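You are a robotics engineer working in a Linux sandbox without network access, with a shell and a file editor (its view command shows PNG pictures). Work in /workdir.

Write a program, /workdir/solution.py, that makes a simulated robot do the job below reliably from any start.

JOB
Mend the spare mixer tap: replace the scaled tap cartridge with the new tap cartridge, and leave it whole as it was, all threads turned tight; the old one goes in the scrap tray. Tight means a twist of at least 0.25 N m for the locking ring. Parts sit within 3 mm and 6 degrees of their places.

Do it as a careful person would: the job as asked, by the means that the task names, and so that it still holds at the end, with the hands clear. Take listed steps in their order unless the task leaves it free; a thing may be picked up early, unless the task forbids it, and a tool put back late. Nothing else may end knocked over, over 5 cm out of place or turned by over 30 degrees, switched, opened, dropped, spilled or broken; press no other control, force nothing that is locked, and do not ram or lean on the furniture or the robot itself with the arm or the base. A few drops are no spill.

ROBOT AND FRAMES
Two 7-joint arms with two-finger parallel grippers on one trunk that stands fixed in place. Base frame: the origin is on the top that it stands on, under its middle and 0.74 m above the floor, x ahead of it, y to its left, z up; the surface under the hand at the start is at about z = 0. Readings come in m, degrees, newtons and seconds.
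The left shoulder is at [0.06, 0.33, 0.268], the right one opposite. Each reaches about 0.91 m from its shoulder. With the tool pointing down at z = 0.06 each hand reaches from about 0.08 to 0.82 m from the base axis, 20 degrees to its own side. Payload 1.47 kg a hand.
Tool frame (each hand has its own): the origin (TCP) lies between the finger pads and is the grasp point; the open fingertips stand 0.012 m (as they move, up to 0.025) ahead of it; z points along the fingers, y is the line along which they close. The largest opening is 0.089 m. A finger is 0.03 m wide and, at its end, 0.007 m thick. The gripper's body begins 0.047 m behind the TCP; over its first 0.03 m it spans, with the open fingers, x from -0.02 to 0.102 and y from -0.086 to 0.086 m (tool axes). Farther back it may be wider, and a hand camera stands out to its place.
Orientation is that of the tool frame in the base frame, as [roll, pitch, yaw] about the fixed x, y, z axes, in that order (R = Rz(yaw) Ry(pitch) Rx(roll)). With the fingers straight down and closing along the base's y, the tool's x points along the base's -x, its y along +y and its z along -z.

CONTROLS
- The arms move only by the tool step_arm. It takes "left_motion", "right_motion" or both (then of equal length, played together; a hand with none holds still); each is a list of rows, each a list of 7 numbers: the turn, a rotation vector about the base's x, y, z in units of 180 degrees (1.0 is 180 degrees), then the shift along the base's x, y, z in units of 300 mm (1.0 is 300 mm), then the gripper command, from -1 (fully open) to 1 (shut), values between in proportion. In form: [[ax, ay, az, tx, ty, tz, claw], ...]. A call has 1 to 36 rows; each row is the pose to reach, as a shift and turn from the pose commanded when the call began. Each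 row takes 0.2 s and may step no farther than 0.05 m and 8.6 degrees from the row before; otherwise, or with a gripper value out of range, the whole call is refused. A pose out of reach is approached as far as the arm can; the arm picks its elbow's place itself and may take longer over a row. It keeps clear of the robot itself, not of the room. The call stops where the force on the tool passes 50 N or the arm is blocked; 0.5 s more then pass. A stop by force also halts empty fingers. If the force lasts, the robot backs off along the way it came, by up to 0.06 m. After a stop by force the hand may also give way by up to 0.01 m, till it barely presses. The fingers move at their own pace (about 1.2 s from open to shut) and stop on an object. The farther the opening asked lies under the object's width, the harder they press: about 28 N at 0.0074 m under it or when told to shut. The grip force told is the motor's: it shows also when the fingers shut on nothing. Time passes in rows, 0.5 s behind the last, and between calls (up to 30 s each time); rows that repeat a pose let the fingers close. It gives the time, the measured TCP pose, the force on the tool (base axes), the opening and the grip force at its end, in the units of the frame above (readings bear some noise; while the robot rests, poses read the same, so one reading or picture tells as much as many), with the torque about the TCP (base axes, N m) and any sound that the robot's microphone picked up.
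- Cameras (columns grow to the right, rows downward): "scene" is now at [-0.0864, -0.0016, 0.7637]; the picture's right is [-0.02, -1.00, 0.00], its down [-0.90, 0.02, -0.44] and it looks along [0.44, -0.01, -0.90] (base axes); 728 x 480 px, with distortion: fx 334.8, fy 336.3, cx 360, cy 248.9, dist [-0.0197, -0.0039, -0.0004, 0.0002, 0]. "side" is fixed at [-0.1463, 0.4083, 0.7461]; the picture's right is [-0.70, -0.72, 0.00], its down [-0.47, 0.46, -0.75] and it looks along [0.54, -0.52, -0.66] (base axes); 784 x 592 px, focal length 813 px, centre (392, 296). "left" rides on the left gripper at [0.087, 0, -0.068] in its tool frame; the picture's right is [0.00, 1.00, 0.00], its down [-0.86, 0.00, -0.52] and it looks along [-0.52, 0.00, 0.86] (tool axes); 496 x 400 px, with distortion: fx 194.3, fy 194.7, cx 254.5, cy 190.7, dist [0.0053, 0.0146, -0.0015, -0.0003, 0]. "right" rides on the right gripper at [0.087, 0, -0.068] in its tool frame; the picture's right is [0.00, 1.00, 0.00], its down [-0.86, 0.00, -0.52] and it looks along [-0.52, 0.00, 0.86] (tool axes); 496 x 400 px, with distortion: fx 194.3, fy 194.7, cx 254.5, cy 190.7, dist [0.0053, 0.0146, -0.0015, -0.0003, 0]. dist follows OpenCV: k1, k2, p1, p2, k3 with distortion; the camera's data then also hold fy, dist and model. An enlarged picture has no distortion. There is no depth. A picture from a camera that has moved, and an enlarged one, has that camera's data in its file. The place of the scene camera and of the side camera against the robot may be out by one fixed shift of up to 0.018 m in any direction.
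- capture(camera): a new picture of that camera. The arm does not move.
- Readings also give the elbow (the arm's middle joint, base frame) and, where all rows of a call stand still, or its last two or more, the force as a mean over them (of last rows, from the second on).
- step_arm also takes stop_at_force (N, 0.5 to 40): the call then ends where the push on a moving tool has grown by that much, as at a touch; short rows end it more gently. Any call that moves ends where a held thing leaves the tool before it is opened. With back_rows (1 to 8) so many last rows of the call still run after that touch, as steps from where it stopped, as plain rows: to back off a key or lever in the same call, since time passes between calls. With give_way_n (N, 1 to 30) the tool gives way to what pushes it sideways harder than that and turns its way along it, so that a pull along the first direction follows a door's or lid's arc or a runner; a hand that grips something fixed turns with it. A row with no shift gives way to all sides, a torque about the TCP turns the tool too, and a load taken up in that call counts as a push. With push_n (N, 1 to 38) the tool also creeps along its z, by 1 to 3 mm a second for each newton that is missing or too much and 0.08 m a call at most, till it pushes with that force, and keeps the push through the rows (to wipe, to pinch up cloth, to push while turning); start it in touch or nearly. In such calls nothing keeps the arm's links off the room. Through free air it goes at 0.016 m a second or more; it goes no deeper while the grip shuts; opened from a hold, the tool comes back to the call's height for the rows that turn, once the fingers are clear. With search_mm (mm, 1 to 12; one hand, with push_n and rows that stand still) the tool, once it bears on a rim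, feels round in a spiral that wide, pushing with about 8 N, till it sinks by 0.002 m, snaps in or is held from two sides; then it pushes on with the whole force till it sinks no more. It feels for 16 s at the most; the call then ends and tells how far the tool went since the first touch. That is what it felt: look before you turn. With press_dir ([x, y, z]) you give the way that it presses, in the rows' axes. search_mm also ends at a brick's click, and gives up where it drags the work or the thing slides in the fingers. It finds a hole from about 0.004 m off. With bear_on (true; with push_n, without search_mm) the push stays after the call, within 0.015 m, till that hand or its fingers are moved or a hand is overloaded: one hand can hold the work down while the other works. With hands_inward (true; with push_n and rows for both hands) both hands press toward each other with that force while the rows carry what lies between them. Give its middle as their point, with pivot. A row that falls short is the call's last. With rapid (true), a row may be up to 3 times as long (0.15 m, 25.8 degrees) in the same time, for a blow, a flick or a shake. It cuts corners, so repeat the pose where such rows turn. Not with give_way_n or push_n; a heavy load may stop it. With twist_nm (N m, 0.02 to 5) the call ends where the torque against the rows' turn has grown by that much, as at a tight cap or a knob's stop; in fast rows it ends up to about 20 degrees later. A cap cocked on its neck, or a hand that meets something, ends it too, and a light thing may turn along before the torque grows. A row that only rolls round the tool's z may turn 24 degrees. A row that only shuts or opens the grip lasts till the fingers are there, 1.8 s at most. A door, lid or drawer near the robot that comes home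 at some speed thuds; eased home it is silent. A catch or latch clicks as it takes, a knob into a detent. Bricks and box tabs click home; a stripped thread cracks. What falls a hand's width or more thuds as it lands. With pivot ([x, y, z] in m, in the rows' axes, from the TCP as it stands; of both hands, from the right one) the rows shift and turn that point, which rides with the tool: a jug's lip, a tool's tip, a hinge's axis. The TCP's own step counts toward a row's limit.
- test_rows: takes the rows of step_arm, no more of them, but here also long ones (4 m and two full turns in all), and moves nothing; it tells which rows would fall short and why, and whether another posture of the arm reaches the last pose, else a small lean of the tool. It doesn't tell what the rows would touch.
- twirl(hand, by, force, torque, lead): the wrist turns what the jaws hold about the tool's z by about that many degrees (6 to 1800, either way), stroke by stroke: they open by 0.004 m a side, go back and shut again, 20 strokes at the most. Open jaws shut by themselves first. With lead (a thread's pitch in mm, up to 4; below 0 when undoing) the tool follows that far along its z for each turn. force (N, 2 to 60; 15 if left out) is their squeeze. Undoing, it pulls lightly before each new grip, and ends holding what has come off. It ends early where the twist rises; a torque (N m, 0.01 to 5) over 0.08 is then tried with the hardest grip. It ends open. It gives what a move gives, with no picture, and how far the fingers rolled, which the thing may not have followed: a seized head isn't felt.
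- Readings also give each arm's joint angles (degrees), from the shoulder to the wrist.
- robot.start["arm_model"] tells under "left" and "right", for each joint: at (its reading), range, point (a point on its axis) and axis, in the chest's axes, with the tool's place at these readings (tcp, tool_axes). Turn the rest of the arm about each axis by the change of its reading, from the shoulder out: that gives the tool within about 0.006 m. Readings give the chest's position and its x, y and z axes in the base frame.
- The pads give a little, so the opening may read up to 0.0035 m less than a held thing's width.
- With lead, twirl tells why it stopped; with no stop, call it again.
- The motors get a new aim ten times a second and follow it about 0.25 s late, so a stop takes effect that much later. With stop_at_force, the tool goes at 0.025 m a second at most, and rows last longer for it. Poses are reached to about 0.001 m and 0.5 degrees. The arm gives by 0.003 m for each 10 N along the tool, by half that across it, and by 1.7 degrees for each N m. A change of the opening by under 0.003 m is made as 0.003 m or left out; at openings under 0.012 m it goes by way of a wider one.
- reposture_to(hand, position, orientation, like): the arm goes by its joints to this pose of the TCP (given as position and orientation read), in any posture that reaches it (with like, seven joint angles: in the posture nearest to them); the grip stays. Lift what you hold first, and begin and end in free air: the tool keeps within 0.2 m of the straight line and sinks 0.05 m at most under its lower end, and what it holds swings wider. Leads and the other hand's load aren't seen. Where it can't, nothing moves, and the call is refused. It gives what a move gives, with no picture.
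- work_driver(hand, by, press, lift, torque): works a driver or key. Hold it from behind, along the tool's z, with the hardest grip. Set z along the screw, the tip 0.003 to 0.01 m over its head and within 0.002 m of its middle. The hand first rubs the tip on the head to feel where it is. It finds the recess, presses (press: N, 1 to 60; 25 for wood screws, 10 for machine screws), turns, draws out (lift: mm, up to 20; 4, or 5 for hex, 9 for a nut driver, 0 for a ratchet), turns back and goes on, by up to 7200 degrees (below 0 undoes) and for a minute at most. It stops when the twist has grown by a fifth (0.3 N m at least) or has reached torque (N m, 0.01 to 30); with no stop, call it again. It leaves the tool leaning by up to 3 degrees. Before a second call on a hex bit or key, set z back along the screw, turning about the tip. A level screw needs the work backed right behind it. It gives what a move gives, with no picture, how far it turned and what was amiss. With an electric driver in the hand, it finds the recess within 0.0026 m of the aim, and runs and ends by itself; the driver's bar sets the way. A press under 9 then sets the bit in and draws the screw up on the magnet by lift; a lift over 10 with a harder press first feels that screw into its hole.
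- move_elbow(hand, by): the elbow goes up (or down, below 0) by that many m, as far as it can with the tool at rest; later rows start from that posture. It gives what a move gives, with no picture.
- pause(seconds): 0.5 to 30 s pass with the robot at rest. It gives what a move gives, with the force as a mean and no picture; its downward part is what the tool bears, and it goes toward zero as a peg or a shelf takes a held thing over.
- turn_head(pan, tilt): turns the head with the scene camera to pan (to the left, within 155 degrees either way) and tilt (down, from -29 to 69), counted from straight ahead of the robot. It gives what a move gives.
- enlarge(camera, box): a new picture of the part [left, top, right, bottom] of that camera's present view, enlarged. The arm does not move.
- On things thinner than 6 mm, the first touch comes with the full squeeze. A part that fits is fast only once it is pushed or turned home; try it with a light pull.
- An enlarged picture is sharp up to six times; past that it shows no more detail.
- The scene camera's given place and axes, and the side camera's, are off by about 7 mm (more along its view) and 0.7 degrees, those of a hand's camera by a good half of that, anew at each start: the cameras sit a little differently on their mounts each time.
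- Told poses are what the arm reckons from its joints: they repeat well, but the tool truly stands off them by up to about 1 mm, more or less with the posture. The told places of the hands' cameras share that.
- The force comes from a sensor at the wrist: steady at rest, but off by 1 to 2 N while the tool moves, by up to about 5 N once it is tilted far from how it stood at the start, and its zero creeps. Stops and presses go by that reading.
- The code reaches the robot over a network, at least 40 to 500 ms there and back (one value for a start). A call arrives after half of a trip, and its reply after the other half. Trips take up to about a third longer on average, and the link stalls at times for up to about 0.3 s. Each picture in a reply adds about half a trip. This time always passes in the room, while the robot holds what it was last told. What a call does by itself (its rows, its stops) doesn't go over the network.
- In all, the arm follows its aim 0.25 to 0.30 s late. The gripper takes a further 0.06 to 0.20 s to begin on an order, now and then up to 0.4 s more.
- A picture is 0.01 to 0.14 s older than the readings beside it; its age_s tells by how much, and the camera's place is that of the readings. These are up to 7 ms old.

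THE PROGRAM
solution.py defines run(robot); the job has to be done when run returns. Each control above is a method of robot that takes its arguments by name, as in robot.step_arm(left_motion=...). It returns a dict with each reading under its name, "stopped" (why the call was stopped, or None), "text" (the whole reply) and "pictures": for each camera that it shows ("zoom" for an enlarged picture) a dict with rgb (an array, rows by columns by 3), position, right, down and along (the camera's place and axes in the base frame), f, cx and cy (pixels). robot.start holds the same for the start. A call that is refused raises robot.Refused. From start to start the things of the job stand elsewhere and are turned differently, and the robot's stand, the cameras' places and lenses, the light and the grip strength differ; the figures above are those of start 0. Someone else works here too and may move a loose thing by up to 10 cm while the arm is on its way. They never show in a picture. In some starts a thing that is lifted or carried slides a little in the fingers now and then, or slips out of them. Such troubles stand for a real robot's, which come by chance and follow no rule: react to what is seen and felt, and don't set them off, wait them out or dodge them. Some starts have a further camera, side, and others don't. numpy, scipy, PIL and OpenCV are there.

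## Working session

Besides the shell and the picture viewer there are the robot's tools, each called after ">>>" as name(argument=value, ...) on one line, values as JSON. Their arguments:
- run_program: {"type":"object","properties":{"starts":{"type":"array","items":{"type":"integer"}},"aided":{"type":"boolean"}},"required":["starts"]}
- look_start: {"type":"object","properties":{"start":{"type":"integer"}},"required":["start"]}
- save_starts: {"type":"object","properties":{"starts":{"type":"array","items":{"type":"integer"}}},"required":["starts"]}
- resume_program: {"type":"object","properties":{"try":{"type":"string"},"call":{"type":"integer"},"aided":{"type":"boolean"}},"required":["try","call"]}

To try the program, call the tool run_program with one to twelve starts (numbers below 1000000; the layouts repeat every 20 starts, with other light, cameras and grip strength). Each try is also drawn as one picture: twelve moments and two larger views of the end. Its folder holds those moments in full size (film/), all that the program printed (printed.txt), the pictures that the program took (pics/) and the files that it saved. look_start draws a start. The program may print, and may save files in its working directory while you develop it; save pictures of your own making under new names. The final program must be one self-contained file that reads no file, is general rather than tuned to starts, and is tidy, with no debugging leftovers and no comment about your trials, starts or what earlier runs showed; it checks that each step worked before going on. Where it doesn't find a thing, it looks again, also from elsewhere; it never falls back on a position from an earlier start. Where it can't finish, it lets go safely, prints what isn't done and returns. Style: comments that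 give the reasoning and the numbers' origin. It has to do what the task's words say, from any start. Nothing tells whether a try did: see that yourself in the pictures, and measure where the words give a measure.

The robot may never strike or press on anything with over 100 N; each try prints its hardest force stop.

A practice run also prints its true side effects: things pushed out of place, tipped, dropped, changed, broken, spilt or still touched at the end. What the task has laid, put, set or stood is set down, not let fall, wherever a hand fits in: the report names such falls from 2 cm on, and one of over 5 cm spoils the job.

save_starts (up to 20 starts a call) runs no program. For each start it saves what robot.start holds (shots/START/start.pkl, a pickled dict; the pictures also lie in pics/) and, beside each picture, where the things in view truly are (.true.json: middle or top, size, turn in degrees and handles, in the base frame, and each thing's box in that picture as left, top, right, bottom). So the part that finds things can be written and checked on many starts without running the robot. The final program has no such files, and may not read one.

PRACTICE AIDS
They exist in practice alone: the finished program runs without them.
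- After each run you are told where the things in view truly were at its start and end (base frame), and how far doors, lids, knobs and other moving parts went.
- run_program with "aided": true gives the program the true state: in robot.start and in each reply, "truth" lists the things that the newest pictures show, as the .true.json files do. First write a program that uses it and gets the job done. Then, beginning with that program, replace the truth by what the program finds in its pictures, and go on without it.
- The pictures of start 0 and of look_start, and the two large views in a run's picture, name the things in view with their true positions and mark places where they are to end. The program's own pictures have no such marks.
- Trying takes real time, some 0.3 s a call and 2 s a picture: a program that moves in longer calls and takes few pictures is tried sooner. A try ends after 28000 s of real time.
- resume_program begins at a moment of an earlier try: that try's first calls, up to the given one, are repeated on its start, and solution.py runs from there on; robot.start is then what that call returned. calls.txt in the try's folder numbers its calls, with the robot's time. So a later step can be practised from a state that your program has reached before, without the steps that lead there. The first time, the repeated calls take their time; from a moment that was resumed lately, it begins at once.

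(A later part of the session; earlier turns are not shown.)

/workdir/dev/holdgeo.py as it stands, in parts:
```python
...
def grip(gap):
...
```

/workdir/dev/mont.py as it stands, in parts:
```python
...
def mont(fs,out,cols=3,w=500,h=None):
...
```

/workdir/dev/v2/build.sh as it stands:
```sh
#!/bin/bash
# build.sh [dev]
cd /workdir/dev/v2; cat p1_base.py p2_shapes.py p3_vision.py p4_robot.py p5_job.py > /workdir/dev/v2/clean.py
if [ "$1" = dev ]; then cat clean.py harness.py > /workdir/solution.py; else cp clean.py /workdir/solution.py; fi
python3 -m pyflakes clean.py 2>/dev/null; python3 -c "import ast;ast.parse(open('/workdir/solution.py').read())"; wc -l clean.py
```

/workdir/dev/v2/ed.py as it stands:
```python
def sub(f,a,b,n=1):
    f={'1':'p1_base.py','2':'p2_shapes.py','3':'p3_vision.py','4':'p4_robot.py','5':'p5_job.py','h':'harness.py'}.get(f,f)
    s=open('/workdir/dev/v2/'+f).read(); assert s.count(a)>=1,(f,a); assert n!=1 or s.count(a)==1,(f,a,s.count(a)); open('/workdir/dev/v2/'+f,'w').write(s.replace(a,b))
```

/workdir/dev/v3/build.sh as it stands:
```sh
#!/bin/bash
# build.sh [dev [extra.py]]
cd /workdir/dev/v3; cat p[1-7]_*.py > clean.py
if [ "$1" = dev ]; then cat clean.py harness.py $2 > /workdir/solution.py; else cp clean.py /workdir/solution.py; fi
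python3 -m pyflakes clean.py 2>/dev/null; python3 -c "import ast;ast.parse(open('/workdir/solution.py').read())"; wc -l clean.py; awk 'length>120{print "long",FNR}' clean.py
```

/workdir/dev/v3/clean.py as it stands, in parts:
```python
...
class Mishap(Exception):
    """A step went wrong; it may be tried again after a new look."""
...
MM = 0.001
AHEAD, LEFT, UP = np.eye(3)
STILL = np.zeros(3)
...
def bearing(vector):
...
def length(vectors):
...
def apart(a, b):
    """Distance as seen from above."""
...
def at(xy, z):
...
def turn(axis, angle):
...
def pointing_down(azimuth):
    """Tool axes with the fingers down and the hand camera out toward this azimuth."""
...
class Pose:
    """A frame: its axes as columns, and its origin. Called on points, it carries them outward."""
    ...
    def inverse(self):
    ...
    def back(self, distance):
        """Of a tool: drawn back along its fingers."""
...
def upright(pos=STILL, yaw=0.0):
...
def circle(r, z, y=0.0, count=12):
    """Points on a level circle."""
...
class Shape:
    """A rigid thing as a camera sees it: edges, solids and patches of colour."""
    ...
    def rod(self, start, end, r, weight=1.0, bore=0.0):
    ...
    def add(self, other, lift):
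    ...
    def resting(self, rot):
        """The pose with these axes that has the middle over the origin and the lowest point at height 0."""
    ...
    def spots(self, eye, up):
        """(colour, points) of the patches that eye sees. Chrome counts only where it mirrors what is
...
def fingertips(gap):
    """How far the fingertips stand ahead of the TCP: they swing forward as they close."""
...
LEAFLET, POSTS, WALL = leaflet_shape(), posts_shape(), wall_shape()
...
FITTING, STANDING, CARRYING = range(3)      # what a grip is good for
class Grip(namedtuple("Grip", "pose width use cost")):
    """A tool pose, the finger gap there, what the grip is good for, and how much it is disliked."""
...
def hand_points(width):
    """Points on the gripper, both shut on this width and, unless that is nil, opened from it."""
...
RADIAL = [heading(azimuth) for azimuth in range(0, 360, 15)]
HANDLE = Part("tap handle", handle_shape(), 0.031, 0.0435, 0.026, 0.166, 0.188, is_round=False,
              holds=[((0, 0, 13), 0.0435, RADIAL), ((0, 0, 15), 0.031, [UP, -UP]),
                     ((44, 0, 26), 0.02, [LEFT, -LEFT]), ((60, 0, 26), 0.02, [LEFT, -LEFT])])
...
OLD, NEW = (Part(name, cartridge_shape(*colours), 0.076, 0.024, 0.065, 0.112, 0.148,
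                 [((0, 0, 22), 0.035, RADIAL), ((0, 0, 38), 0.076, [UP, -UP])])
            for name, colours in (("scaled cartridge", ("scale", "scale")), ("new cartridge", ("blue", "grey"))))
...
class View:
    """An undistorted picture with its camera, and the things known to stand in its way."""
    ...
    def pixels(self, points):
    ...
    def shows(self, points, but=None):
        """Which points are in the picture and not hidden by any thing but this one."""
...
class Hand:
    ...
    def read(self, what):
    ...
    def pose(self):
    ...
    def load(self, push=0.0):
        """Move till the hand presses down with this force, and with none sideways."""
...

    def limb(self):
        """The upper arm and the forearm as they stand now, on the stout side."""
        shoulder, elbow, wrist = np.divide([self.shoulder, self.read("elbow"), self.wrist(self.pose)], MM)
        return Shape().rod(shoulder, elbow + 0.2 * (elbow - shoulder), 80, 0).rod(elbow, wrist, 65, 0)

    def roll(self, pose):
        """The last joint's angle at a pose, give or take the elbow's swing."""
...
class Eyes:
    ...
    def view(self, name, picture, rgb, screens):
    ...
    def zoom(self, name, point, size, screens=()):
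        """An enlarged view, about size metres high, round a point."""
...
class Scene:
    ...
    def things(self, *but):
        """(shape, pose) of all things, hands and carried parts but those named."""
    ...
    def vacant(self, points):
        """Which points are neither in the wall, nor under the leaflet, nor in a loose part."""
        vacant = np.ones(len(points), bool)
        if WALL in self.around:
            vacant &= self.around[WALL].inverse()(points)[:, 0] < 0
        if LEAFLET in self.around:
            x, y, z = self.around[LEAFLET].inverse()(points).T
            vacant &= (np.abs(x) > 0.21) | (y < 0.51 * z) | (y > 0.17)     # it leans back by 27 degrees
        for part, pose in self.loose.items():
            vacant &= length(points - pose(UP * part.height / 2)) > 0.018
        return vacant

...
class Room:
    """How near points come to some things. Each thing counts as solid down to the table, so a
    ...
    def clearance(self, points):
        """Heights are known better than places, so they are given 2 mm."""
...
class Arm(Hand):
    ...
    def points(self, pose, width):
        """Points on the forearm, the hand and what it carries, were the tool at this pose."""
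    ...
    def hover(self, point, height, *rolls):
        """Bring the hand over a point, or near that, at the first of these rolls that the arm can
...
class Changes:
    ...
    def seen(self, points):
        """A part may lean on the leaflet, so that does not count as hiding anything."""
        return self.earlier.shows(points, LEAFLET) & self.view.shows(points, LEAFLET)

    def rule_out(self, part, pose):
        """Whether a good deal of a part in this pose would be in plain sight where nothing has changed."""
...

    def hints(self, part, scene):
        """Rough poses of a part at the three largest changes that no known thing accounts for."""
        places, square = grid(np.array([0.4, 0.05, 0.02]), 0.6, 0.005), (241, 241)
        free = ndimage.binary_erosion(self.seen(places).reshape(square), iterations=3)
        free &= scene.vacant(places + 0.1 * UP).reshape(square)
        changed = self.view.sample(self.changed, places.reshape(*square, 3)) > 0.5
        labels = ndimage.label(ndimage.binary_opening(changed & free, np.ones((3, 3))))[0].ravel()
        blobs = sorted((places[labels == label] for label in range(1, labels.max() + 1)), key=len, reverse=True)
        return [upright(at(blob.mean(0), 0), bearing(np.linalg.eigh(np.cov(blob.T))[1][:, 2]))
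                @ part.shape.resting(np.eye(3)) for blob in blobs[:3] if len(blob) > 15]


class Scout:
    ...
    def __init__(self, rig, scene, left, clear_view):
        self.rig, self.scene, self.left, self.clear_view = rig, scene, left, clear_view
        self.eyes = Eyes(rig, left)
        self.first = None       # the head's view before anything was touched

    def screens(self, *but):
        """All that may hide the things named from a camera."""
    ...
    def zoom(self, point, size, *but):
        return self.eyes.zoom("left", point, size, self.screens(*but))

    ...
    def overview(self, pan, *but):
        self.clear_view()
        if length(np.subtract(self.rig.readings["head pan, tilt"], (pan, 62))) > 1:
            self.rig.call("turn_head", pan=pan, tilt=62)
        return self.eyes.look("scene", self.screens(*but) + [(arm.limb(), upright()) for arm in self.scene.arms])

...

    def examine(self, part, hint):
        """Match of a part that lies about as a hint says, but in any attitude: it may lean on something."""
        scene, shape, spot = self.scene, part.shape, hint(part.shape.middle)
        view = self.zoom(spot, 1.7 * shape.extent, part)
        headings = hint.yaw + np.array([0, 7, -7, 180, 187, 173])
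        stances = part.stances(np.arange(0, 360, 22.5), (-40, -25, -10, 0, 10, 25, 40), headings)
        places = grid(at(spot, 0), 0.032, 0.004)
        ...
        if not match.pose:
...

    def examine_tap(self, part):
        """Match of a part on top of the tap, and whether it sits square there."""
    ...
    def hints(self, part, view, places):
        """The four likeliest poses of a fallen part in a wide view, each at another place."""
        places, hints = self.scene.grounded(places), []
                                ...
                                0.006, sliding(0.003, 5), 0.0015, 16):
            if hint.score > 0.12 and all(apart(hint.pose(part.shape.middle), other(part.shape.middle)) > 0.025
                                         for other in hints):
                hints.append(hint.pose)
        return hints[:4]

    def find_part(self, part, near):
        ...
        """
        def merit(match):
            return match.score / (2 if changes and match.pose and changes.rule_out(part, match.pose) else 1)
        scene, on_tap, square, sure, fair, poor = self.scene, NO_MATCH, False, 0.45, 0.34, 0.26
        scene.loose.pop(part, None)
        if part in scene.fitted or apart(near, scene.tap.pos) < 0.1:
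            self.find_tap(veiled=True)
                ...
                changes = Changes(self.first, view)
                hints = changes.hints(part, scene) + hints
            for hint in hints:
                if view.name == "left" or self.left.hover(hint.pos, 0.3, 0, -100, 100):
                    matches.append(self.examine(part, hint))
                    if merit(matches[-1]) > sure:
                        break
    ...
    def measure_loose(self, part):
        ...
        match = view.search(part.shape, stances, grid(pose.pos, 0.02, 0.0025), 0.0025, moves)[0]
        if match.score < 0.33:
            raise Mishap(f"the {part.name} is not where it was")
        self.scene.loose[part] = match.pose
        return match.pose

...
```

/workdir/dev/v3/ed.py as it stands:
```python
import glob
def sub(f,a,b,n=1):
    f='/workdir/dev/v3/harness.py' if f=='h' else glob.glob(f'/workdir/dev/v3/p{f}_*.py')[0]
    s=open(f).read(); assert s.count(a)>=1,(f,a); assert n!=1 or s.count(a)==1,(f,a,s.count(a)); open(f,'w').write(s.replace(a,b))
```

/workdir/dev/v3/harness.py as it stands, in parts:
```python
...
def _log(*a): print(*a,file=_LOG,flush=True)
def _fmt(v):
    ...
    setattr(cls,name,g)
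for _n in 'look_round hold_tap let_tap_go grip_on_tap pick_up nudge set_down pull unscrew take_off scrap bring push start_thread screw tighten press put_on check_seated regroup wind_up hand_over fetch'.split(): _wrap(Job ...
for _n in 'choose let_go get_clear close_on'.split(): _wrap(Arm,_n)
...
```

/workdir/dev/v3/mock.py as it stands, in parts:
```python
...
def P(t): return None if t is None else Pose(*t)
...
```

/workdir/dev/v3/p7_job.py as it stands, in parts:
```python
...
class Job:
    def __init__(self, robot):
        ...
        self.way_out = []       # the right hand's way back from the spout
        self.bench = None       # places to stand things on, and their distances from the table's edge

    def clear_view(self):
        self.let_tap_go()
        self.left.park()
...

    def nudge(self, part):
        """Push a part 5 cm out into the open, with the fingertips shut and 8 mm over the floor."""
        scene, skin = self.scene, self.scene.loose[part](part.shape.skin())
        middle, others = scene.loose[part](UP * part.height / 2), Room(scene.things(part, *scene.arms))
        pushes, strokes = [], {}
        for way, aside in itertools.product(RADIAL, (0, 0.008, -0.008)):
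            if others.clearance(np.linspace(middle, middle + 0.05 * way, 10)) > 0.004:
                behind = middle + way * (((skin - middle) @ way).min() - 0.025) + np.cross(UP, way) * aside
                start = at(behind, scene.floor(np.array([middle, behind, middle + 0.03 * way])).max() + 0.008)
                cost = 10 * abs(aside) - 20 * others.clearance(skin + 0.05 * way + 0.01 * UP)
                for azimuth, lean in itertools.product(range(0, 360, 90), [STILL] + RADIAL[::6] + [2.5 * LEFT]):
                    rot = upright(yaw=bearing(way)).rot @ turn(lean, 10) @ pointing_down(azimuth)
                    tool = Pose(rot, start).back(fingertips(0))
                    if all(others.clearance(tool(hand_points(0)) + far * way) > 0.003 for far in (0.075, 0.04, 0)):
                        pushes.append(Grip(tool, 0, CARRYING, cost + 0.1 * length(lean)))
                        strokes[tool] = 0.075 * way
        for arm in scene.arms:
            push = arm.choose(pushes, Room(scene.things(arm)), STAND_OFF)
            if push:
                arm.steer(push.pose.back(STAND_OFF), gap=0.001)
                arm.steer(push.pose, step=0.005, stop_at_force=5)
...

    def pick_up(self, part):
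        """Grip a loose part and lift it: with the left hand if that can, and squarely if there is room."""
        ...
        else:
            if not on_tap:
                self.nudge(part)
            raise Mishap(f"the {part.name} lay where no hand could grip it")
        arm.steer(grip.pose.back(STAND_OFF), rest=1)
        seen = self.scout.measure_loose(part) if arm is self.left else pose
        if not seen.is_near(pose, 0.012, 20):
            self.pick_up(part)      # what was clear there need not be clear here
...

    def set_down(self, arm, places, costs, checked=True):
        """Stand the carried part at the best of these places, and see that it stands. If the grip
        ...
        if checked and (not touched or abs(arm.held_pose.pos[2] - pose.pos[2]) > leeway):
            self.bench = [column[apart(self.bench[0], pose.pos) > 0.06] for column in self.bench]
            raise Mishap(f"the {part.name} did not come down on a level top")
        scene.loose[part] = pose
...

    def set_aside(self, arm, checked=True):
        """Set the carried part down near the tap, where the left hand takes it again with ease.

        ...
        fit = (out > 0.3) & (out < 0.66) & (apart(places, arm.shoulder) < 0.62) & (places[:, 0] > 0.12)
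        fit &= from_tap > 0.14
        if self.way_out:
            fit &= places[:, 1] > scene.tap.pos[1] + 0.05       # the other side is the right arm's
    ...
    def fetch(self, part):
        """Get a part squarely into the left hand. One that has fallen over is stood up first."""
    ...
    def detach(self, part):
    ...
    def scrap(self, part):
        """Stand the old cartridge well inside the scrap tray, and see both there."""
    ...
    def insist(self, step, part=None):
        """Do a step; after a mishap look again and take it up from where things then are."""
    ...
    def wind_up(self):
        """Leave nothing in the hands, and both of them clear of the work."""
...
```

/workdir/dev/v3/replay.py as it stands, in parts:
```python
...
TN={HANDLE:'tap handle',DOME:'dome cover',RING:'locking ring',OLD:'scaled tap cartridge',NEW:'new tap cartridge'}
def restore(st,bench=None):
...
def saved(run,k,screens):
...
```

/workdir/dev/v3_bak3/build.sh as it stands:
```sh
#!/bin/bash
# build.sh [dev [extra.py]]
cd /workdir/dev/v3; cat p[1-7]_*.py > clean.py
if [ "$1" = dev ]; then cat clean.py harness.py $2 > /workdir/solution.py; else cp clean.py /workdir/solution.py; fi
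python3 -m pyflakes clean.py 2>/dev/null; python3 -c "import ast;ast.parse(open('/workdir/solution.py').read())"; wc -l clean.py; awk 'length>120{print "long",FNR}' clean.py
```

View /workdir/pics/a.png

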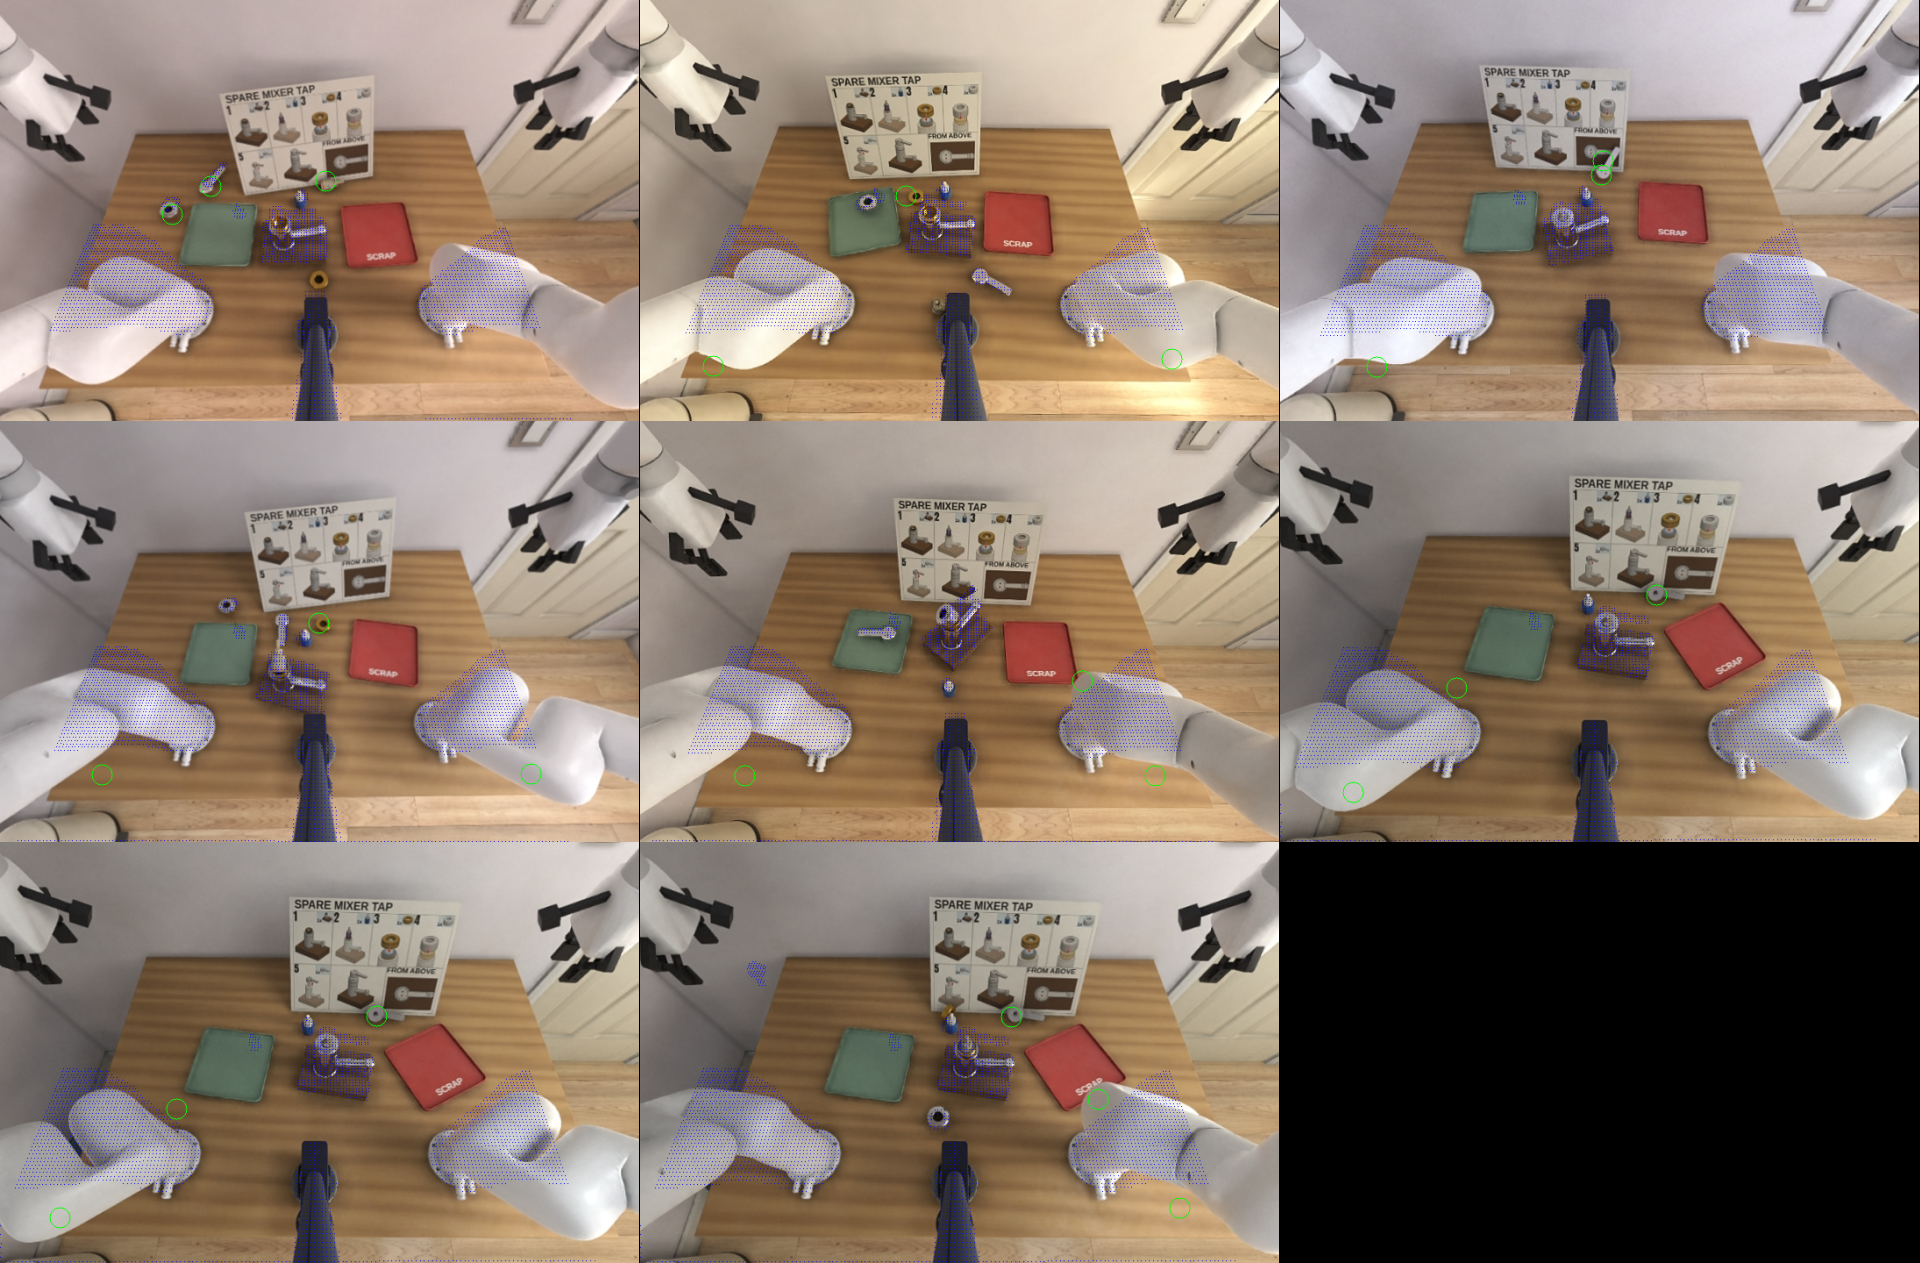

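```bash
cd /workdir/dev/v3; cat > e1.py <<'E'
from ed import sub
sub('4','''    def limb(self):
        """The upper arm and the forearm as they stand now, on the stout side."""
        shoulder, elbow, wrist = np.divide([self.shoulder, self.read("elbow"), self.wrist(self.pose)], MM)
        return Shape().rod(shoulder, elbow + 0.2 * (elbow - shoulder), 80, 0).rod(elbow, wrist, 65, 0)

''','')
sub('6','''self.screens(*but) + [(arm.limb(), upright()) for arm in self.scene.arms])''','self.screens(*but))')
sub('6','''        """A part may lean on the leaflet, so that does not count as hiding anything."""
        return self.earlier.shows(points, LEAFLET) & self.view.shows(points, LEAFLET)''',
'''        """The parked arms hide the table's near corners. The leaflet does not count: a part may lean on it."""
        past_arms = (points[:, 0] > 0.3) | (np.abs(points[:, 1]) < 0.22)
        return past_arms & self.earlier.shows(points, LEAFLET) & self.view.shows(points, LEAFLET)''')
sub('6','reshape(square), iterations=3)','reshape(square), iterations=4)')
s=open('p7_job.py').read(); a=s.index('    def nudge(self, part):'); b=s.index('        for arm in scene.arms:\n            push = ')
s=s[:a]+'''    def nudge(self, part):
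        """Push a part 5 cm out into the open with the shut fingertips, from 25 mm behind it.

        They go 8 mm above its lowest point, or 14 mm to pass over a tray's rim or a lever.
        """
        scene, skin = self.scene, self.scene.loose[part](part.shape.skin())
        middle, others = scene.loose[part](UP * part.height / 2), Room(scene.things(part, *scene.arms))
        pushes, strokes = [], {}
        for course, aside, lift in itertools.product(np.arange(0, 360, 7.5), (0, 0.008, -0.008), (0.008, 0.014)):
            lane = upright(at(middle, skin[:, 2].min() + lift), course) @ upright(aside * LEFT)
            way, (ahead, across, above) = lane.rot[:, 0], lane.inverse()(skin).T
            if others.clearance(np.linspace(middle, middle + 0.05 * way, 10)) > 0.004:
                start = lane(AHEAD * (ahead[(np.abs(across) < 0.015) & (above > -0.002)].min() - 0.025))
                cost = 10 * (abs(aside) + lift) - 20 * others.clearance(skin + 0.05 * way + 0.01 * UP)
                for azimuth, lean in itertools.product(range(0, 360, 90), [STILL] + RADIAL[::6] + [2.5 * LEFT]):
                    tool = Pose(lane.rot @ turn(lean, 10) @ pointing_down(azimuth), start).back(fingertips(0))
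                    if all(others.clearance(tool(hand_points(0)) + far * way) > 0.003 for far in (0.075, 0.04, 0)):
                        pushes.append(Grip(tool, 0, CARRYING, cost + 0.1 * length(lean)))
                        strokes[tool] = 0.075 * way
'''+s[b:]
open('p7_job.py','w').write(s)
sub('7','''    def pick_up(self, part):''','''    def make_room(self, part):
        """Take away the parts that stand within 10 cm of one that cannot be gripped; failing that, nudge it."""
        scene = self.scene
        self.crowded.add(part)
        neighbours = [other for other, pose in scene.loose.items()
                      if other not in self.crowded and apart(pose.pos, scene.loose[part].pos) < 0.1]
        for other in neighbours:
            self.crowded.add(other)
            self.insist(self.move_away, other)
        if not neighbours:
            self.nudge(part)

    def move_away(self, part):
        self.fetch(part)
        self.set_aside(self.left)

    def pick_up(self, part):''')
sub('7','''            if not on_tap:
                self.nudge(part)
            raise Mishap(f"the {part.name} lay where no hand could grip it")
''','''            if not on_tap:
                self.make_room(part)
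            raise Mishap(f"the {part.name} lay where no hand could grip it")
        if pose.tilt < 1 and (arm is self.right or grip.use != FITTING):
            self.shun(pose.pos)
''')
sub('7','''            self.bench = [column[apart(self.bench[0], pose.pos) > 0.06] for column in self.bench]
''','''            self.shun(pose.pos)
''')
sub('7','''    def set_down(self, arm,''','''    def shun(self, place):
        """Set nothing down round here any more."""
        self.bench = [column[apart(self.bench[0], place) > 0.07] for column in self.bench]

    def set_down(self, arm,''')
sub('7','''        fit &= from_tap > 0.14
''','''        fit &= (from_tap > 0.14) & (length(places) > 0.19)      # room for the hand, beside tap and head post
''')
sub('7','''from the table's edge

''','''from the table's edge
        self.crowded = {OLD}    # parts that are not to be moved out of another's way, or not again

''')
sub('h','hand_over fetch','hand_over fetch make_room')
E
python3 e1.py; cat > tr.py <<'E'

# ---- practice only: go on from a saved state of an earlier try
def _run(robot):
    run,k,name,k0=open('/workdir/dev/v3/tr.txt').read().split(); G=globals(); part=G[name]; D=f'/workdir/runs/{run}/'
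    robot.start["pictures"]={n:robot.capture(camera=n)["pictures"][n] for n in("scene","left")}
    job=Job(robot); sc=job.scene; P=lambda t:None if t is None else Pose(*t)
    def put(st):
        sc.tap=P(st['tap']); sc.fitted=[G[n] for n in st['fitted']]; sc.loose={G[n]:P(t) for n,t in st['loose'].items()}; sc.around={G[n]:P(t) for n,t in st['around'].items()}
    d=_pk.load(open(D+f'raw{int(k0):04d}.pkl','rb')); put(d['state']); im=cv2.imread(D+f'raw{int(k0):04d}.png')
    job.scout.first=View('scene',im[:,:,::-1],d['f'],d['centre'],Pose(*d['camera']),sc.things(*sc.arms))
    st=_pk.load(open(D+f'state{int(k):04d}.pkl','rb')); put(st)
    job.bench=st['bench']; job.way_out=[P(p) for p in st['way_out']]; job.scout.eyes.fix=P(st['fix'])
    for a,d in zip(sc.arms,st['arms']):
        a.asked_gap=d['asked']; a.held=G.get(d['held']); a.in_hand=P(d['in_hand']); a.grip=d['grip'] and Grip(P(d['grip'][0]),*d['grip'][1:])
    _log('DROP',part.name); first=[1]
    def recover(part):
        if first: first.pop(); raise Mishap('left the fingers')
        if part is OLD: return job.scrap(part)
        if part in job.scene.fitted: job.detach(part)
        job.fetch(part); job.set_aside(job.left)
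    try: job.insist(recover,part); _log('RESULT ok',part.name); print('ok',part.name)
    except (Failed,robot.Refused) as e: _log('RESULT FAIL',part.name,e); print('FAIL',part.name,e)
    job.wind_up()
E
./build.sh dev tr.py; for s in 103 105 108 111 117; do echo $s $(grep -A3 '^DROP' /workdir/runs/034_start$s/log.txt | grep -E 'regroup' | tr '\n' ' '); done; sed -n 155,160p /workdir/runs/034_start108/calls.txt | cut -c1-150; echo "034_start108 157 HANDLE 18" > tr.txt
```

```text
2072 clean.py
103 366 regroup(dome cover)
105 450 regroup(locking ring)
108
111
117 502 regroup(dome cover)
155 308.8 s step_arm
156 310.4 s step_arm
157 312.4 s step_arm
158 315.1 s pause
159 317.0 s step_arm
160 318.8 s step_arm
```

>>> resume_program(try="034_start108", call=157, aided=true)

```text
start 108: the program ran to its end; ended at 2124 s after 416 calls; force stops 0; side effects: none; picture: runs/035_start108/film.png
truly, at the start (base frame, m): spare mixer tap middle [0.263, 0.054, 0.074], turned -77.0 degrees; new tap cartridge middle [0.388, 0.231, 0.042], turned -88.0 degrees; dome cover middle [0.256, 0.083, 0.148], turned -77.0 degrees; tap handle middle [0.264, 0.051, 0.182], turned -77.0 degrees; scrap tray top [0.358, -0.222, 0.004], turned -95.0 degrees; parts tray middle [0.331, 0.284, 0.006], turned -88.0 degrees; leaflet middle [0.613, 0.121, 0.133], turned -94.0 degrees
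truly, at the end (base frame, m): spare mixer tap middle [0.263, 0.054, 0.074], turned -77.0 degrees; new tap cartridge middle [0.395, 0.033, 0.038], turned 173.0 degrees; dome cover middle [0.256, 0.083, 0.148], turned -77.0 degrees; tap handle middle [0.515, -0.036, 0.042], turned -38.0 degrees; scaled tap cartridge middle [0.256, 0.083, 0.15], turned -77.0 degrees; scrap tray top [0.358, -0.222, 0.004], turned -95.0 degrees; parts tray middle [0.331, 0.284, 0.006], turned -88.0 degrees; scrap tray middle [0.358, -0.222, 0.006], turned -95.0 degrees
FAIL tap handle the tap handle lay where no hand could grip it
```

```bash
cd /workdir/dev/v3; R=/workdir/runs/035_start108; sed -n '1,/^ *[0-9]* regroup/p;' $R/log.txt | head -3;  grep -v '^ *\. ' $R/log.txt | grep -v '~ v' | cut -c1-170 | head -70
```

```text
DROP tap handle
0 regroup(tap handle)
DROP tap handle
0 regroup(tap handle)
  1 l.get_clear()
    1 l.let_go()
  3 let_tap_go()
  10 r.get_clear()
  10 find_part(tap handle,[0.264, 0.084, 0.335])
    10 find_tap()
      10 seek(tap,Shape,[11],[0.256, 0.084, 0.0],0.27,0.006)
        -> (255.7,82.1,0.0|-76.7,0.0)
      ->  (255.7,82.1,0.0|-76.7,0.0)
    19 examine_tap(tap handle)
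      -> [<(250.0,85.3,184.8|124.6,52.9) s=0.24>,False]
    24 examine(tap handle,(261.0,213.6,25.9|93.6,90.0))
      -> <(259.5,230.9,31.1|94.3,98.8) s=0.20>
    25 examine(tap handle,(195.2,280.0,21.9|-86.3,90.0))
      -> <(261.1,223.5,21.8|95.7,98.7) s=0.19>
    31 examine(tap handle,(297.8,41.2,58.9|102.1,90.0))
      -> <(294.9,87.2,118.9|-85.1,93.1) s=0.34>
    32 examine(tap handle,(390.1,215.6,25.9|-176.9,90.0))
      -> <(392.7,216.8,26.3|-177.8,90.0) s=0.16>
    33 examine(tap handle,(296.7,213.7,25.9|0.2,90.0))
      -> <(384.2,216.4,17.1|-177.7,94.1) s=0.21>
    34 examine(tap handle,(288.8,-40.9,58.9|81.1,90.0))
      -> <(249.6,29.0,111.0|176.1,127.0) s=0.16>
    39 examine(tap handle,(209.7,277.0,21.9|-84.5,90.0))
      -> <(268.7,287.5,35.0|-91.9,76.6) s=0.19>
    40 examine(tap handle,(108.0,213.3,21.9|48.1,90.0))
      -> <(104.7,250.5,80.5|134.7,124.8) s=0.26>
    41 examine(tap handle,(278.7,16.3,58.9|106.0,90.0))
      -> <None s=0.00>
    42 examine(tap handle,(222.1,142.6,21.9|93.9,90.0))
      -> <(223.9,137.2,52.4|88.7,103.6) s=0.22>
    43 let_tap_go()
    49 examine(tap handle,(475.0,16.6,0.0|-102.9,0.0))
      -> <(501.2,-19.6,10.6|102.8,45.0) s=0.14>
    53 examine(tap handle,(528.5,5.0,0.0|-99.9,0.0))
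      -> <None s=0.00>
    57 examine(tap handle,(505.0,78.5,0.0|-90.0,0.0))
      -> <None s=0.00>
    61 examine(tap handle,(632.3,-578.1,21.9|139.8,90.0))
      -> <None s=0.00>
    65 examine(tap handle,(524.4,-566.6,21.9|-38.7,90.0))
      -> <None s=0.00>
    70 examine(tap handle,(710.5,-113.1,21.9|-89.1,90.0))
      -> <(681.0,-110.7,23.6|-106.9,58.4) s=0.00>
    ->  FOUND tap handle (294.9,87.2,118.9|-85.1,93.1)
71 fetch(tap handle)
  71 pick_up(tap handle)
    71 let_tap_go()
    71 l.choose([957],Room,0.065)
      -> <(331.2,83.8,85.4|-6.8,128.6) w=20 use=1 c=2.24>
    75 measure_loose(tap handle)
      !! 76 Mishap: the tap handle is not where it was | at (374.0,110.3,125.4|-6.9,128.8) gap 0.0377
76 regroup(tap handle)
  77 l.get_clear()
  78 let_tap_go()
  78 r.get_clear()
  78 find_part(tap handle,[0.295, 0.087, 0.119])
    78 find_tap()
      78 seek(tap,Shape,[11],[0.256, 0.082, 0.0],0.27,0.006)
        -> (255.9,82.1,0.0|-76.6,0.0)
      ->  (255.9,82.1,0.0|-76.6,0.0)
    88 examine_tap(tap handle)
      -> [<(249.8,82.1,190.2|123.9,55.5) s=0.20>,False]
    93 examine(tap handle,(199.6,291.5,21.9|-88.2,90.0))
      -> <(262.5,228.0,20.4|93.0,93.6) s=0.18>
    99 examine(tap handle,(295.5,64.5,58.9|102.2,90.0))
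      -> <(298.8,94.6,100.0|-87.8,97.9) s=0.36>
    100 examine(tap handle,(288.9,95.0,58.9|-78.1,90.0))
```

```bash
cd /workdir/dev/v3; R=/workdir/runs/035_start108; grep -A4 -E '^    (49|53) examine' $R/log.txt | cut -c1-150; python3 ../mont.py 3 620 $R/v0050.jpg $R/v0054.jpg $R/v0032.jpg;  grep -E 'FOUND|!!' $R/log.txt | cut -c1-150
```

```text
    49 examine(tap handle,(475.0,16.6,0.0|-102.9,0.0))
      ~ v0050 search <(504.4,-20.8,31.0|84.7,124.1) s=0.14> 2nd 0.13 13.6s
      ~ v0050 search <(500.9,-18.5,10.9|-36.8,37.5) s=0.45> 2nd 0.13 1.3s
      ~ v0050 search <(491.8,-9.7,0.0|107.8,0.0) s=0.07> 2nd 0.06 0.2s
      -> <(501.2,-19.6,10.6|102.8,45.0) s=0.14>
--
    53 examine(tap handle,(528.5,5.0,0.0|-99.9,0.0))
      ~ v0054 search <(560.3,28.9,56.7|-106.2,71.9) s=0.00> 2nd 0.00 4.5s
      -> <None s=0.00>
    . 56 l (504.7,77.9,299.9|-29.7,179.8) F=[-0.5, 0.0, -0.7] T=-0.01 g=0.0888 t=612.9 q=[17, 7, 13, 97, -2, 76, 1]
    . 57 l (506.0,79.1,300.0|-29.2,179.6) F=[-0.6, 0.0, -0.3] T=0.00 g=0.0888 t=614.1 q=[17, 6, 13, 98, -1, 76, 1]
    ->  FOUND tap handle (294.9,87.2,118.9|-85.1,93.1)
      !! 76 Mishap: the tap handle is not where it was | at (374.0,110.3,125.4|-6.9,128.8) gap 0.0377
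    ->  FOUND tap handle (298.2,81.6,98.7|174.2,96.5)
      !! 138 Mishap: the tap handle is not where it was | at (377.1,113.0,141.3|-0.8,127.5) gap 0.0616
    ->  FOUND tap handle (300.2,77.5,100.9|-84.1,97.0)
      !! 206 Mishap: the tap handle is not where it was | at (376.5,121.2,137.5|-12.9,122.6) gap 0.0616
    ->  FOUND tap handle (628.6,316.6,25.3|-171.2,84.0)
    !! 326 Mishap: the tap handle lay where no hand could grip it | at (329.3,450.4,359.7|-86.0,179.8) gap 0.0888
    ->  FOUND tap handle (638.3,339.6,33.9|-167.7,74.4)
        !! 384 Mishap: the left hand met something on its way | at (543.6,379.5,26.4|82.4,170.5) gap 0.0
    ->  FOUND tap handle (640.1,336.5,32.3|-168.1,76.0)
        !! 400 Mishap: the left hand met something on its way | at (545.8,377.2,26.9|82.5,169.6) gap 0.0
    ->  FOUND tap handle (657.8,344.7,32.6|-169.6,75.5)
    !! 414 Mishap: the tap handle lay where no hand could grip it | at (329.3,449.9,360.3|-86.0,179.4) gap 0.0888
```

View /workdir/pics/a.png

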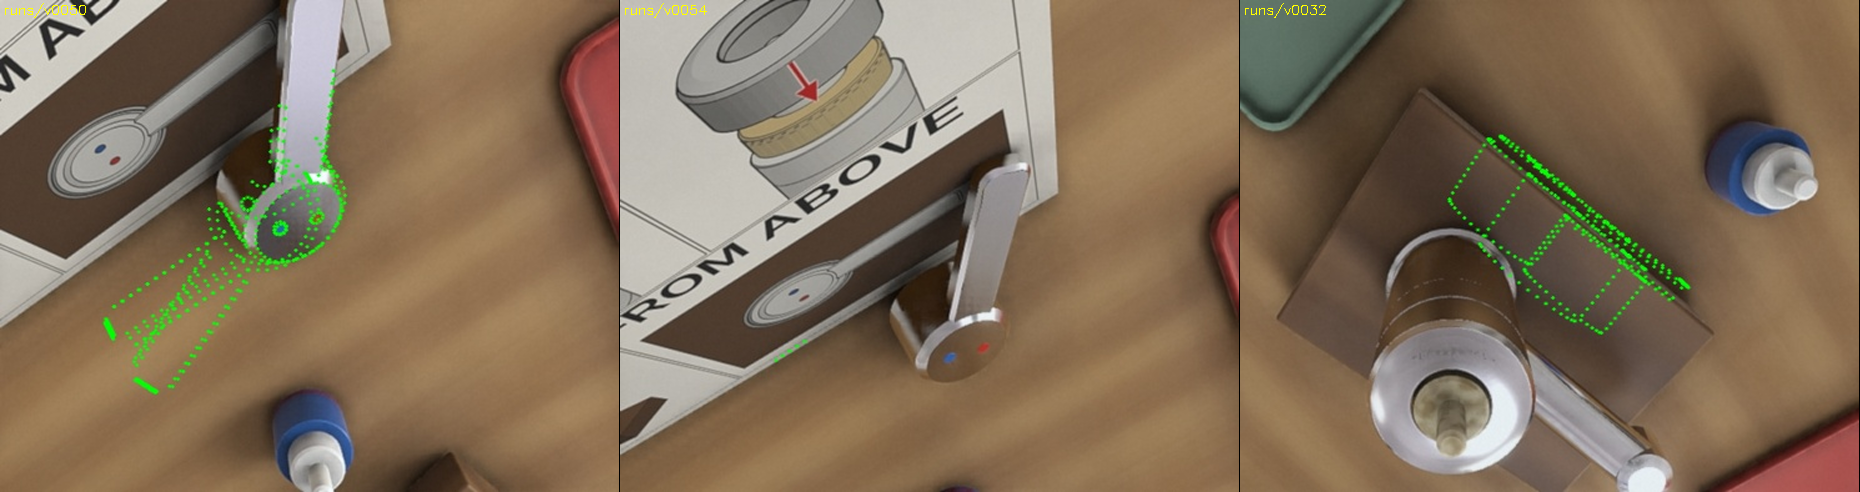

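```bash
cd /workdir/dev/v3; cat > e1.py <<'E'
from ed import sub
sub('5','''        if LEAFLET in self.around:
            x, y, z = self.around[LEAFLET].inverse()(points).T
            vacant &= (np.abs(x) > 0.21) | (y < 0.51 * z) | (y > 0.17)     # it leans back by 27 degrees''',
'''        if LEAFLET in self.around:      # it leans back by 27 degrees, and a falling part may shift it
            x, y, z = self.around[LEAFLET].inverse()(points).T
            vacant &= (np.abs(x) > 0.21) | (y < 0.51 * z + 0.015) | (y > 0.17)''')
sub('6','''        self.first = None       # the head's view before anything was touched
''','''        self.first = None       # the head's view before anything was touched
        self.misses = []        # places where a close look did not show the part expected
''')
sub('6','''        def merit(match):
            return match.score / (2 if changes and match.pose and changes.rule_out(part, match.pose) else 1)
''','''        def merit(match):
            doubted = match.pose and (changes and changes.rule_out(part, match.pose) or match.score <= sure and any(
                apart(match.pose(part.shape.middle), miss) < 0.04 for miss in self.misses))
            return match.score / 2 if doubted else match.score
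''')
sub('6','''        if match.score < 0.33:
            raise Mishap(f"the {part.name} is not where it was")
''','''        if match.score < 0.33:
            self.misses.append(pose(part.shape.middle))
            raise Mishap(f"the {part.name} is not where it was")
''')
E
python3 e1.py; ./build.sh dev tr.py; cat > t.py <<'E'
exec(open('/workdir/dev/v3/replay.py').read().split("if __name__=='__main__':\n    a=")[0])
for run,k,part,hint in (('035_start108',50,HANDLE,upright(np.array([.475,.0166,0]),-102.9)),('035_start108',54,HANDLE,upright(np.array([.5285,.005,0]),-99.9)),('034_start117',140,HANDLE,Pose(turn(UP,-110.6)@turn(AHEAD,90),np.array([.4447,-.1575,.0219])))):
    d=pickle.load(open(f'/workdir/runs/{run}/raw{k:04d}.pkl','rb')); job=restore(d['state']); s=job.scout
    s.zoom=lambda point,size,*but: saved(run,k,s.screens(*but))
    m=s.examine(part,hint); print(run,k,_fmt(m),m.pose and m.pose(np.array([33.5,0,15.5])*MM),d['truth'][TN[part]]['centre'])
run='034_start111'
for l in open(f'/workdir/runs/{run}/log.txt'):
    m=re.match(r' *(\d+) examine_tap\(scaled',l)
    if m:
        k=int(m[1])+1; d=pickle.load(open(f'/workdir/runs/{run}/raw{k:04d}.pkl','rb')); job=restore(d['state']); s=job.scout
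        s.zoom=lambda point,size,*but: saved(run,k,s.screens(*but)); t=time.time()
        m,sq=s.examine_tap(OLD); print(k,_fmt(m),sq,m.pose(UP*0.038),d['truth'][TN[OLD]]['centre'],time.time()-t)
E
python3 t.py
```

```text
2076 clean.py
035_start108 50 <(504.4,-20.7,31.3|84.8,124.2) s=0.14> [0.49484903 0.01467986 0.02696671] [0.515, -0.036, 0.042]
035_start108 54 <None s=0.00> None [0.515, -0.036, 0.042]
034_start117 140 <(444.8,-169.4,35.6|-97.8,134.1) s=0.75> [ 0.45136056 -0.20271794  0.02115105] [0.453, -0.204, 0.021]
533 <(161.7,83.9,153.9|89.9,68.3) s=0.58> False [0.19696016 0.08473831 0.16798246] [0.197, 0.085, 0.168] 6.383811712265015
685 <(161.6,84.3,153.8|89.6,68.2) s=0.55> False [0.19690615 0.08511451 0.16793491] [0.197, 0.085, 0.168] 6.0672972202301025
```

```bash
cd /workdir/dev/v3; cat > e1.py <<'E'
from ed import sub
sub('6','''    def hints(self, part, scene):
        """Rough poses of a part at the three largest changes that no known thing accounts for."""''',
'''    def spots(self, scene):
        """Middles of the three largest changes that no known thing accounts for."""''')
sub('6','''        return [upright(at(blob.mean(0), 0), bearing(np.linalg.eigh(np.cov(blob.T))[1][:, 2]))
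                @ part.shape.resting(np.eye(3)) for blob in blobs[:3] if len(blob) > 15]''',
'''        return [blob.mean(0) for blob in blobs[:3] if len(blob) > 15]''')
sub('6','''    def examine(self, part, hint):
        """Match of a part that lies about as a hint says, but in any attitude: it may lean on something."""
        scene, shape, spot = self.scene, part.shape, hint(part.shape.middle)
        view = self.zoom(spot, 1.7 * shape.extent, part)
        headings = hint.yaw + np.array([0, 7, -7, 180, 187, 173])
''','''    def examine(self, part, spot, yaw):
        """Match of a part near a spot, in any attitude: it may lean on something. Its yaw may be unknown."""
        scene, shape = self.scene, part.shape
        view = self.zoom(spot, 1.7 * shape.extent, part)
        headings = range(0, 360, 12) if yaw is None else yaw + np.array([0, 7, -7, 180, 187, 173])
''')
sub('6','''        """The four likeliest poses of a fallen part in a wide view, each at another place."""''','''        """The four likeliest (spot, yaw) of a fallen part in a wide view, each at another place."""''')
sub('6','''            if hint.score > 0.12 and all(apart(hint.pose(part.shape.middle), other(part.shape.middle)) > 0.025
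                                         for other in hints):
                hints.append(hint.pose)
''','''            if hint.score > 0.12 and all(apart(hint.pose(part.shape.middle), spot) > 0.025 for spot, _ in hints):
                hints.append((hint.pose(part.shape.middle), hint.pose.yaw))
''')
sub('6','''                hints = changes.hints(part, scene) + hints
            for hint in hints:
                if view.name == "left" or self.left.hover(hint.pos, 0.3, 0, -100, 100):
                    matches.append(self.examine(part, hint))
''','''                hints = [(spot, None) for spot in changes.spots(scene)] + hints
            for spot, yaw in hints:
                if view.name == "left" or self.left.hover(spot, 0.3, 0, -100, 100):
                    matches.append(self.examine(part, spot, yaw))
''')
E
python3 e1.py; ./build.sh dev tr.py; cat > t.py <<'E'
exec(open('/workdir/dev/v3/replay.py').read().split("if __name__=='__main__':\n    a=")[0])
for run,k,part,hint in (('035_start108',50,HANDLE,np.array([.467,-.016,.02])),('035_start108',54,HANDLE,np.array([.523,-.027,0.02]))):
    d=pickle.load(open(f'/workdir/runs/{run}/raw{k:04d}.pkl','rb')); job=restore(d['state']); s=job.scout
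    s.zoom=lambda point,size,*but: saved(run,k,s.screens(*but)); t=time.time()
    m=s.examine(part,hint,None); print(run,k,_fmt(m),m.pose and m.pose(np.array([33.5,0,15.5])*MM),d['truth'][TN[part]]['centre'],time.time()-t)
E
python3 t.py; tail -12 /tmp/mock/log.txt
```

```text
2074 clean.py
035_start108 50 <(464.1,-13.6,29.5|-37.3,148.9) s=0.20> [ 0.49546043 -0.03287617  0.03200338] [0.515, -0.036, 0.042] 57.57804584503174
035_start108 54 <None s=0.00> None [0.515, -0.036, 0.042] 24.17223024368286
0 examine(tap handle,[0.467, -0.016, 0.02],None)
  ~ v0050 search <(464.1,-13.6,29.5|-37.3,148.9) s=0.20> 2nd 0.19 56.1s
  ~ v0050 search <(464.3,-13.8,30.6|-37.1,149.4) s=0.19> 2nd 0.05 1.0s
  ~ v0050 search <(476.2,-15.8,31.0|-36.4,180.0) s=0.08> 2nd 0.07 0.1s
  -> <(464.1,-13.6,29.5|-37.3,148.9) s=0.20>
0 examine(tap handle,[0.523, -0.027, 0.02],None)
  ~ v0054 search <(557.6,35.1,19.8|-82.1,68.7) s=0.00> 2nd 0.00 23.9s
  -> <None s=0.00>
```

```bash
cd /workdir/dev/v3; cat > t.py <<'E'
exec(open('/workdir/dev/v3/replay.py').read().split("if __name__=='__main__':\n    a=")[0])
sys.path.insert(0,'/workdir/dev'); from mont import mont
for run in sorted(glob.glob('/workdir/runs/034_start*')):
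    f=sorted(glob.glob(run+'/raw00[4-9]*.pkl'))[-1]; d=pickle.load(open(f,'rb')); L=P(d['state']['around']['LEAFLET']); tr=d['truth']['leaflet']
    print(run[-3:],np.round(L.inverse()(np.array(tr['centre']))*1000),round(L.yaw-tr['yaw'],1),tr.get('size'))
out=[]
for run,k in (('035_start108',54),('035_start108',24),('034_start117',140),('034_start103',205)):
    d=pickle.load(open(f'/workdir/runs/{run}/raw{k:04d}.pkl','rb')); v=saved(run,k,[]); L=P(d['state']['around']['LEAFLET']); im=v.im.copy()
    c=np.array([(-210, 0, 0), (210, 0, 0), (210, 135, 265), (-210, 135, 265)])*MM
    for a,b in zip(c,np.roll(c,1,0)):
        for q in v.pixels(L(np.linspace(a,b,200))): cv2.circle(im,(int(np.clip(q[0],-9,2000)),int(np.clip(q[1],-9,2000))),1,(0,255,0))
    out.append(im)
mont(out,'/workdir/pics/a.png',4,480)
E
python3 t.py
```

```text
100 [  2.  95. 133.] 0.8 [0.42, 0.193, 0.265]
101 [  2.  97. 133.] 0.4 [0.42, 0.193, 0.265]
103 [  2.  96. 133.] 0.2 [0.42, 0.193, 0.265]
105 [  2.  97. 133.] 0.5 [0.42, 0.193, 0.265]
106 [  1.  98. 133.] -0.1 [0.42, 0.193, 0.265]
108 [-15. 115. 133.] 0.2 [0.42, 0.193, 0.265]
111 [ -3.  96. 133.] -0.9 [0.42, 0.193, 0.265]
114 [  2.  96. 133.] -0.7 [0.42, 0.193, 0.265]
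117 [ -1.  96. 133.] -0.8 [0.42, 0.193, 0.265]
119 [-11. 104. 133.] 0.4 [0.42, 0.193, 0.265]
```

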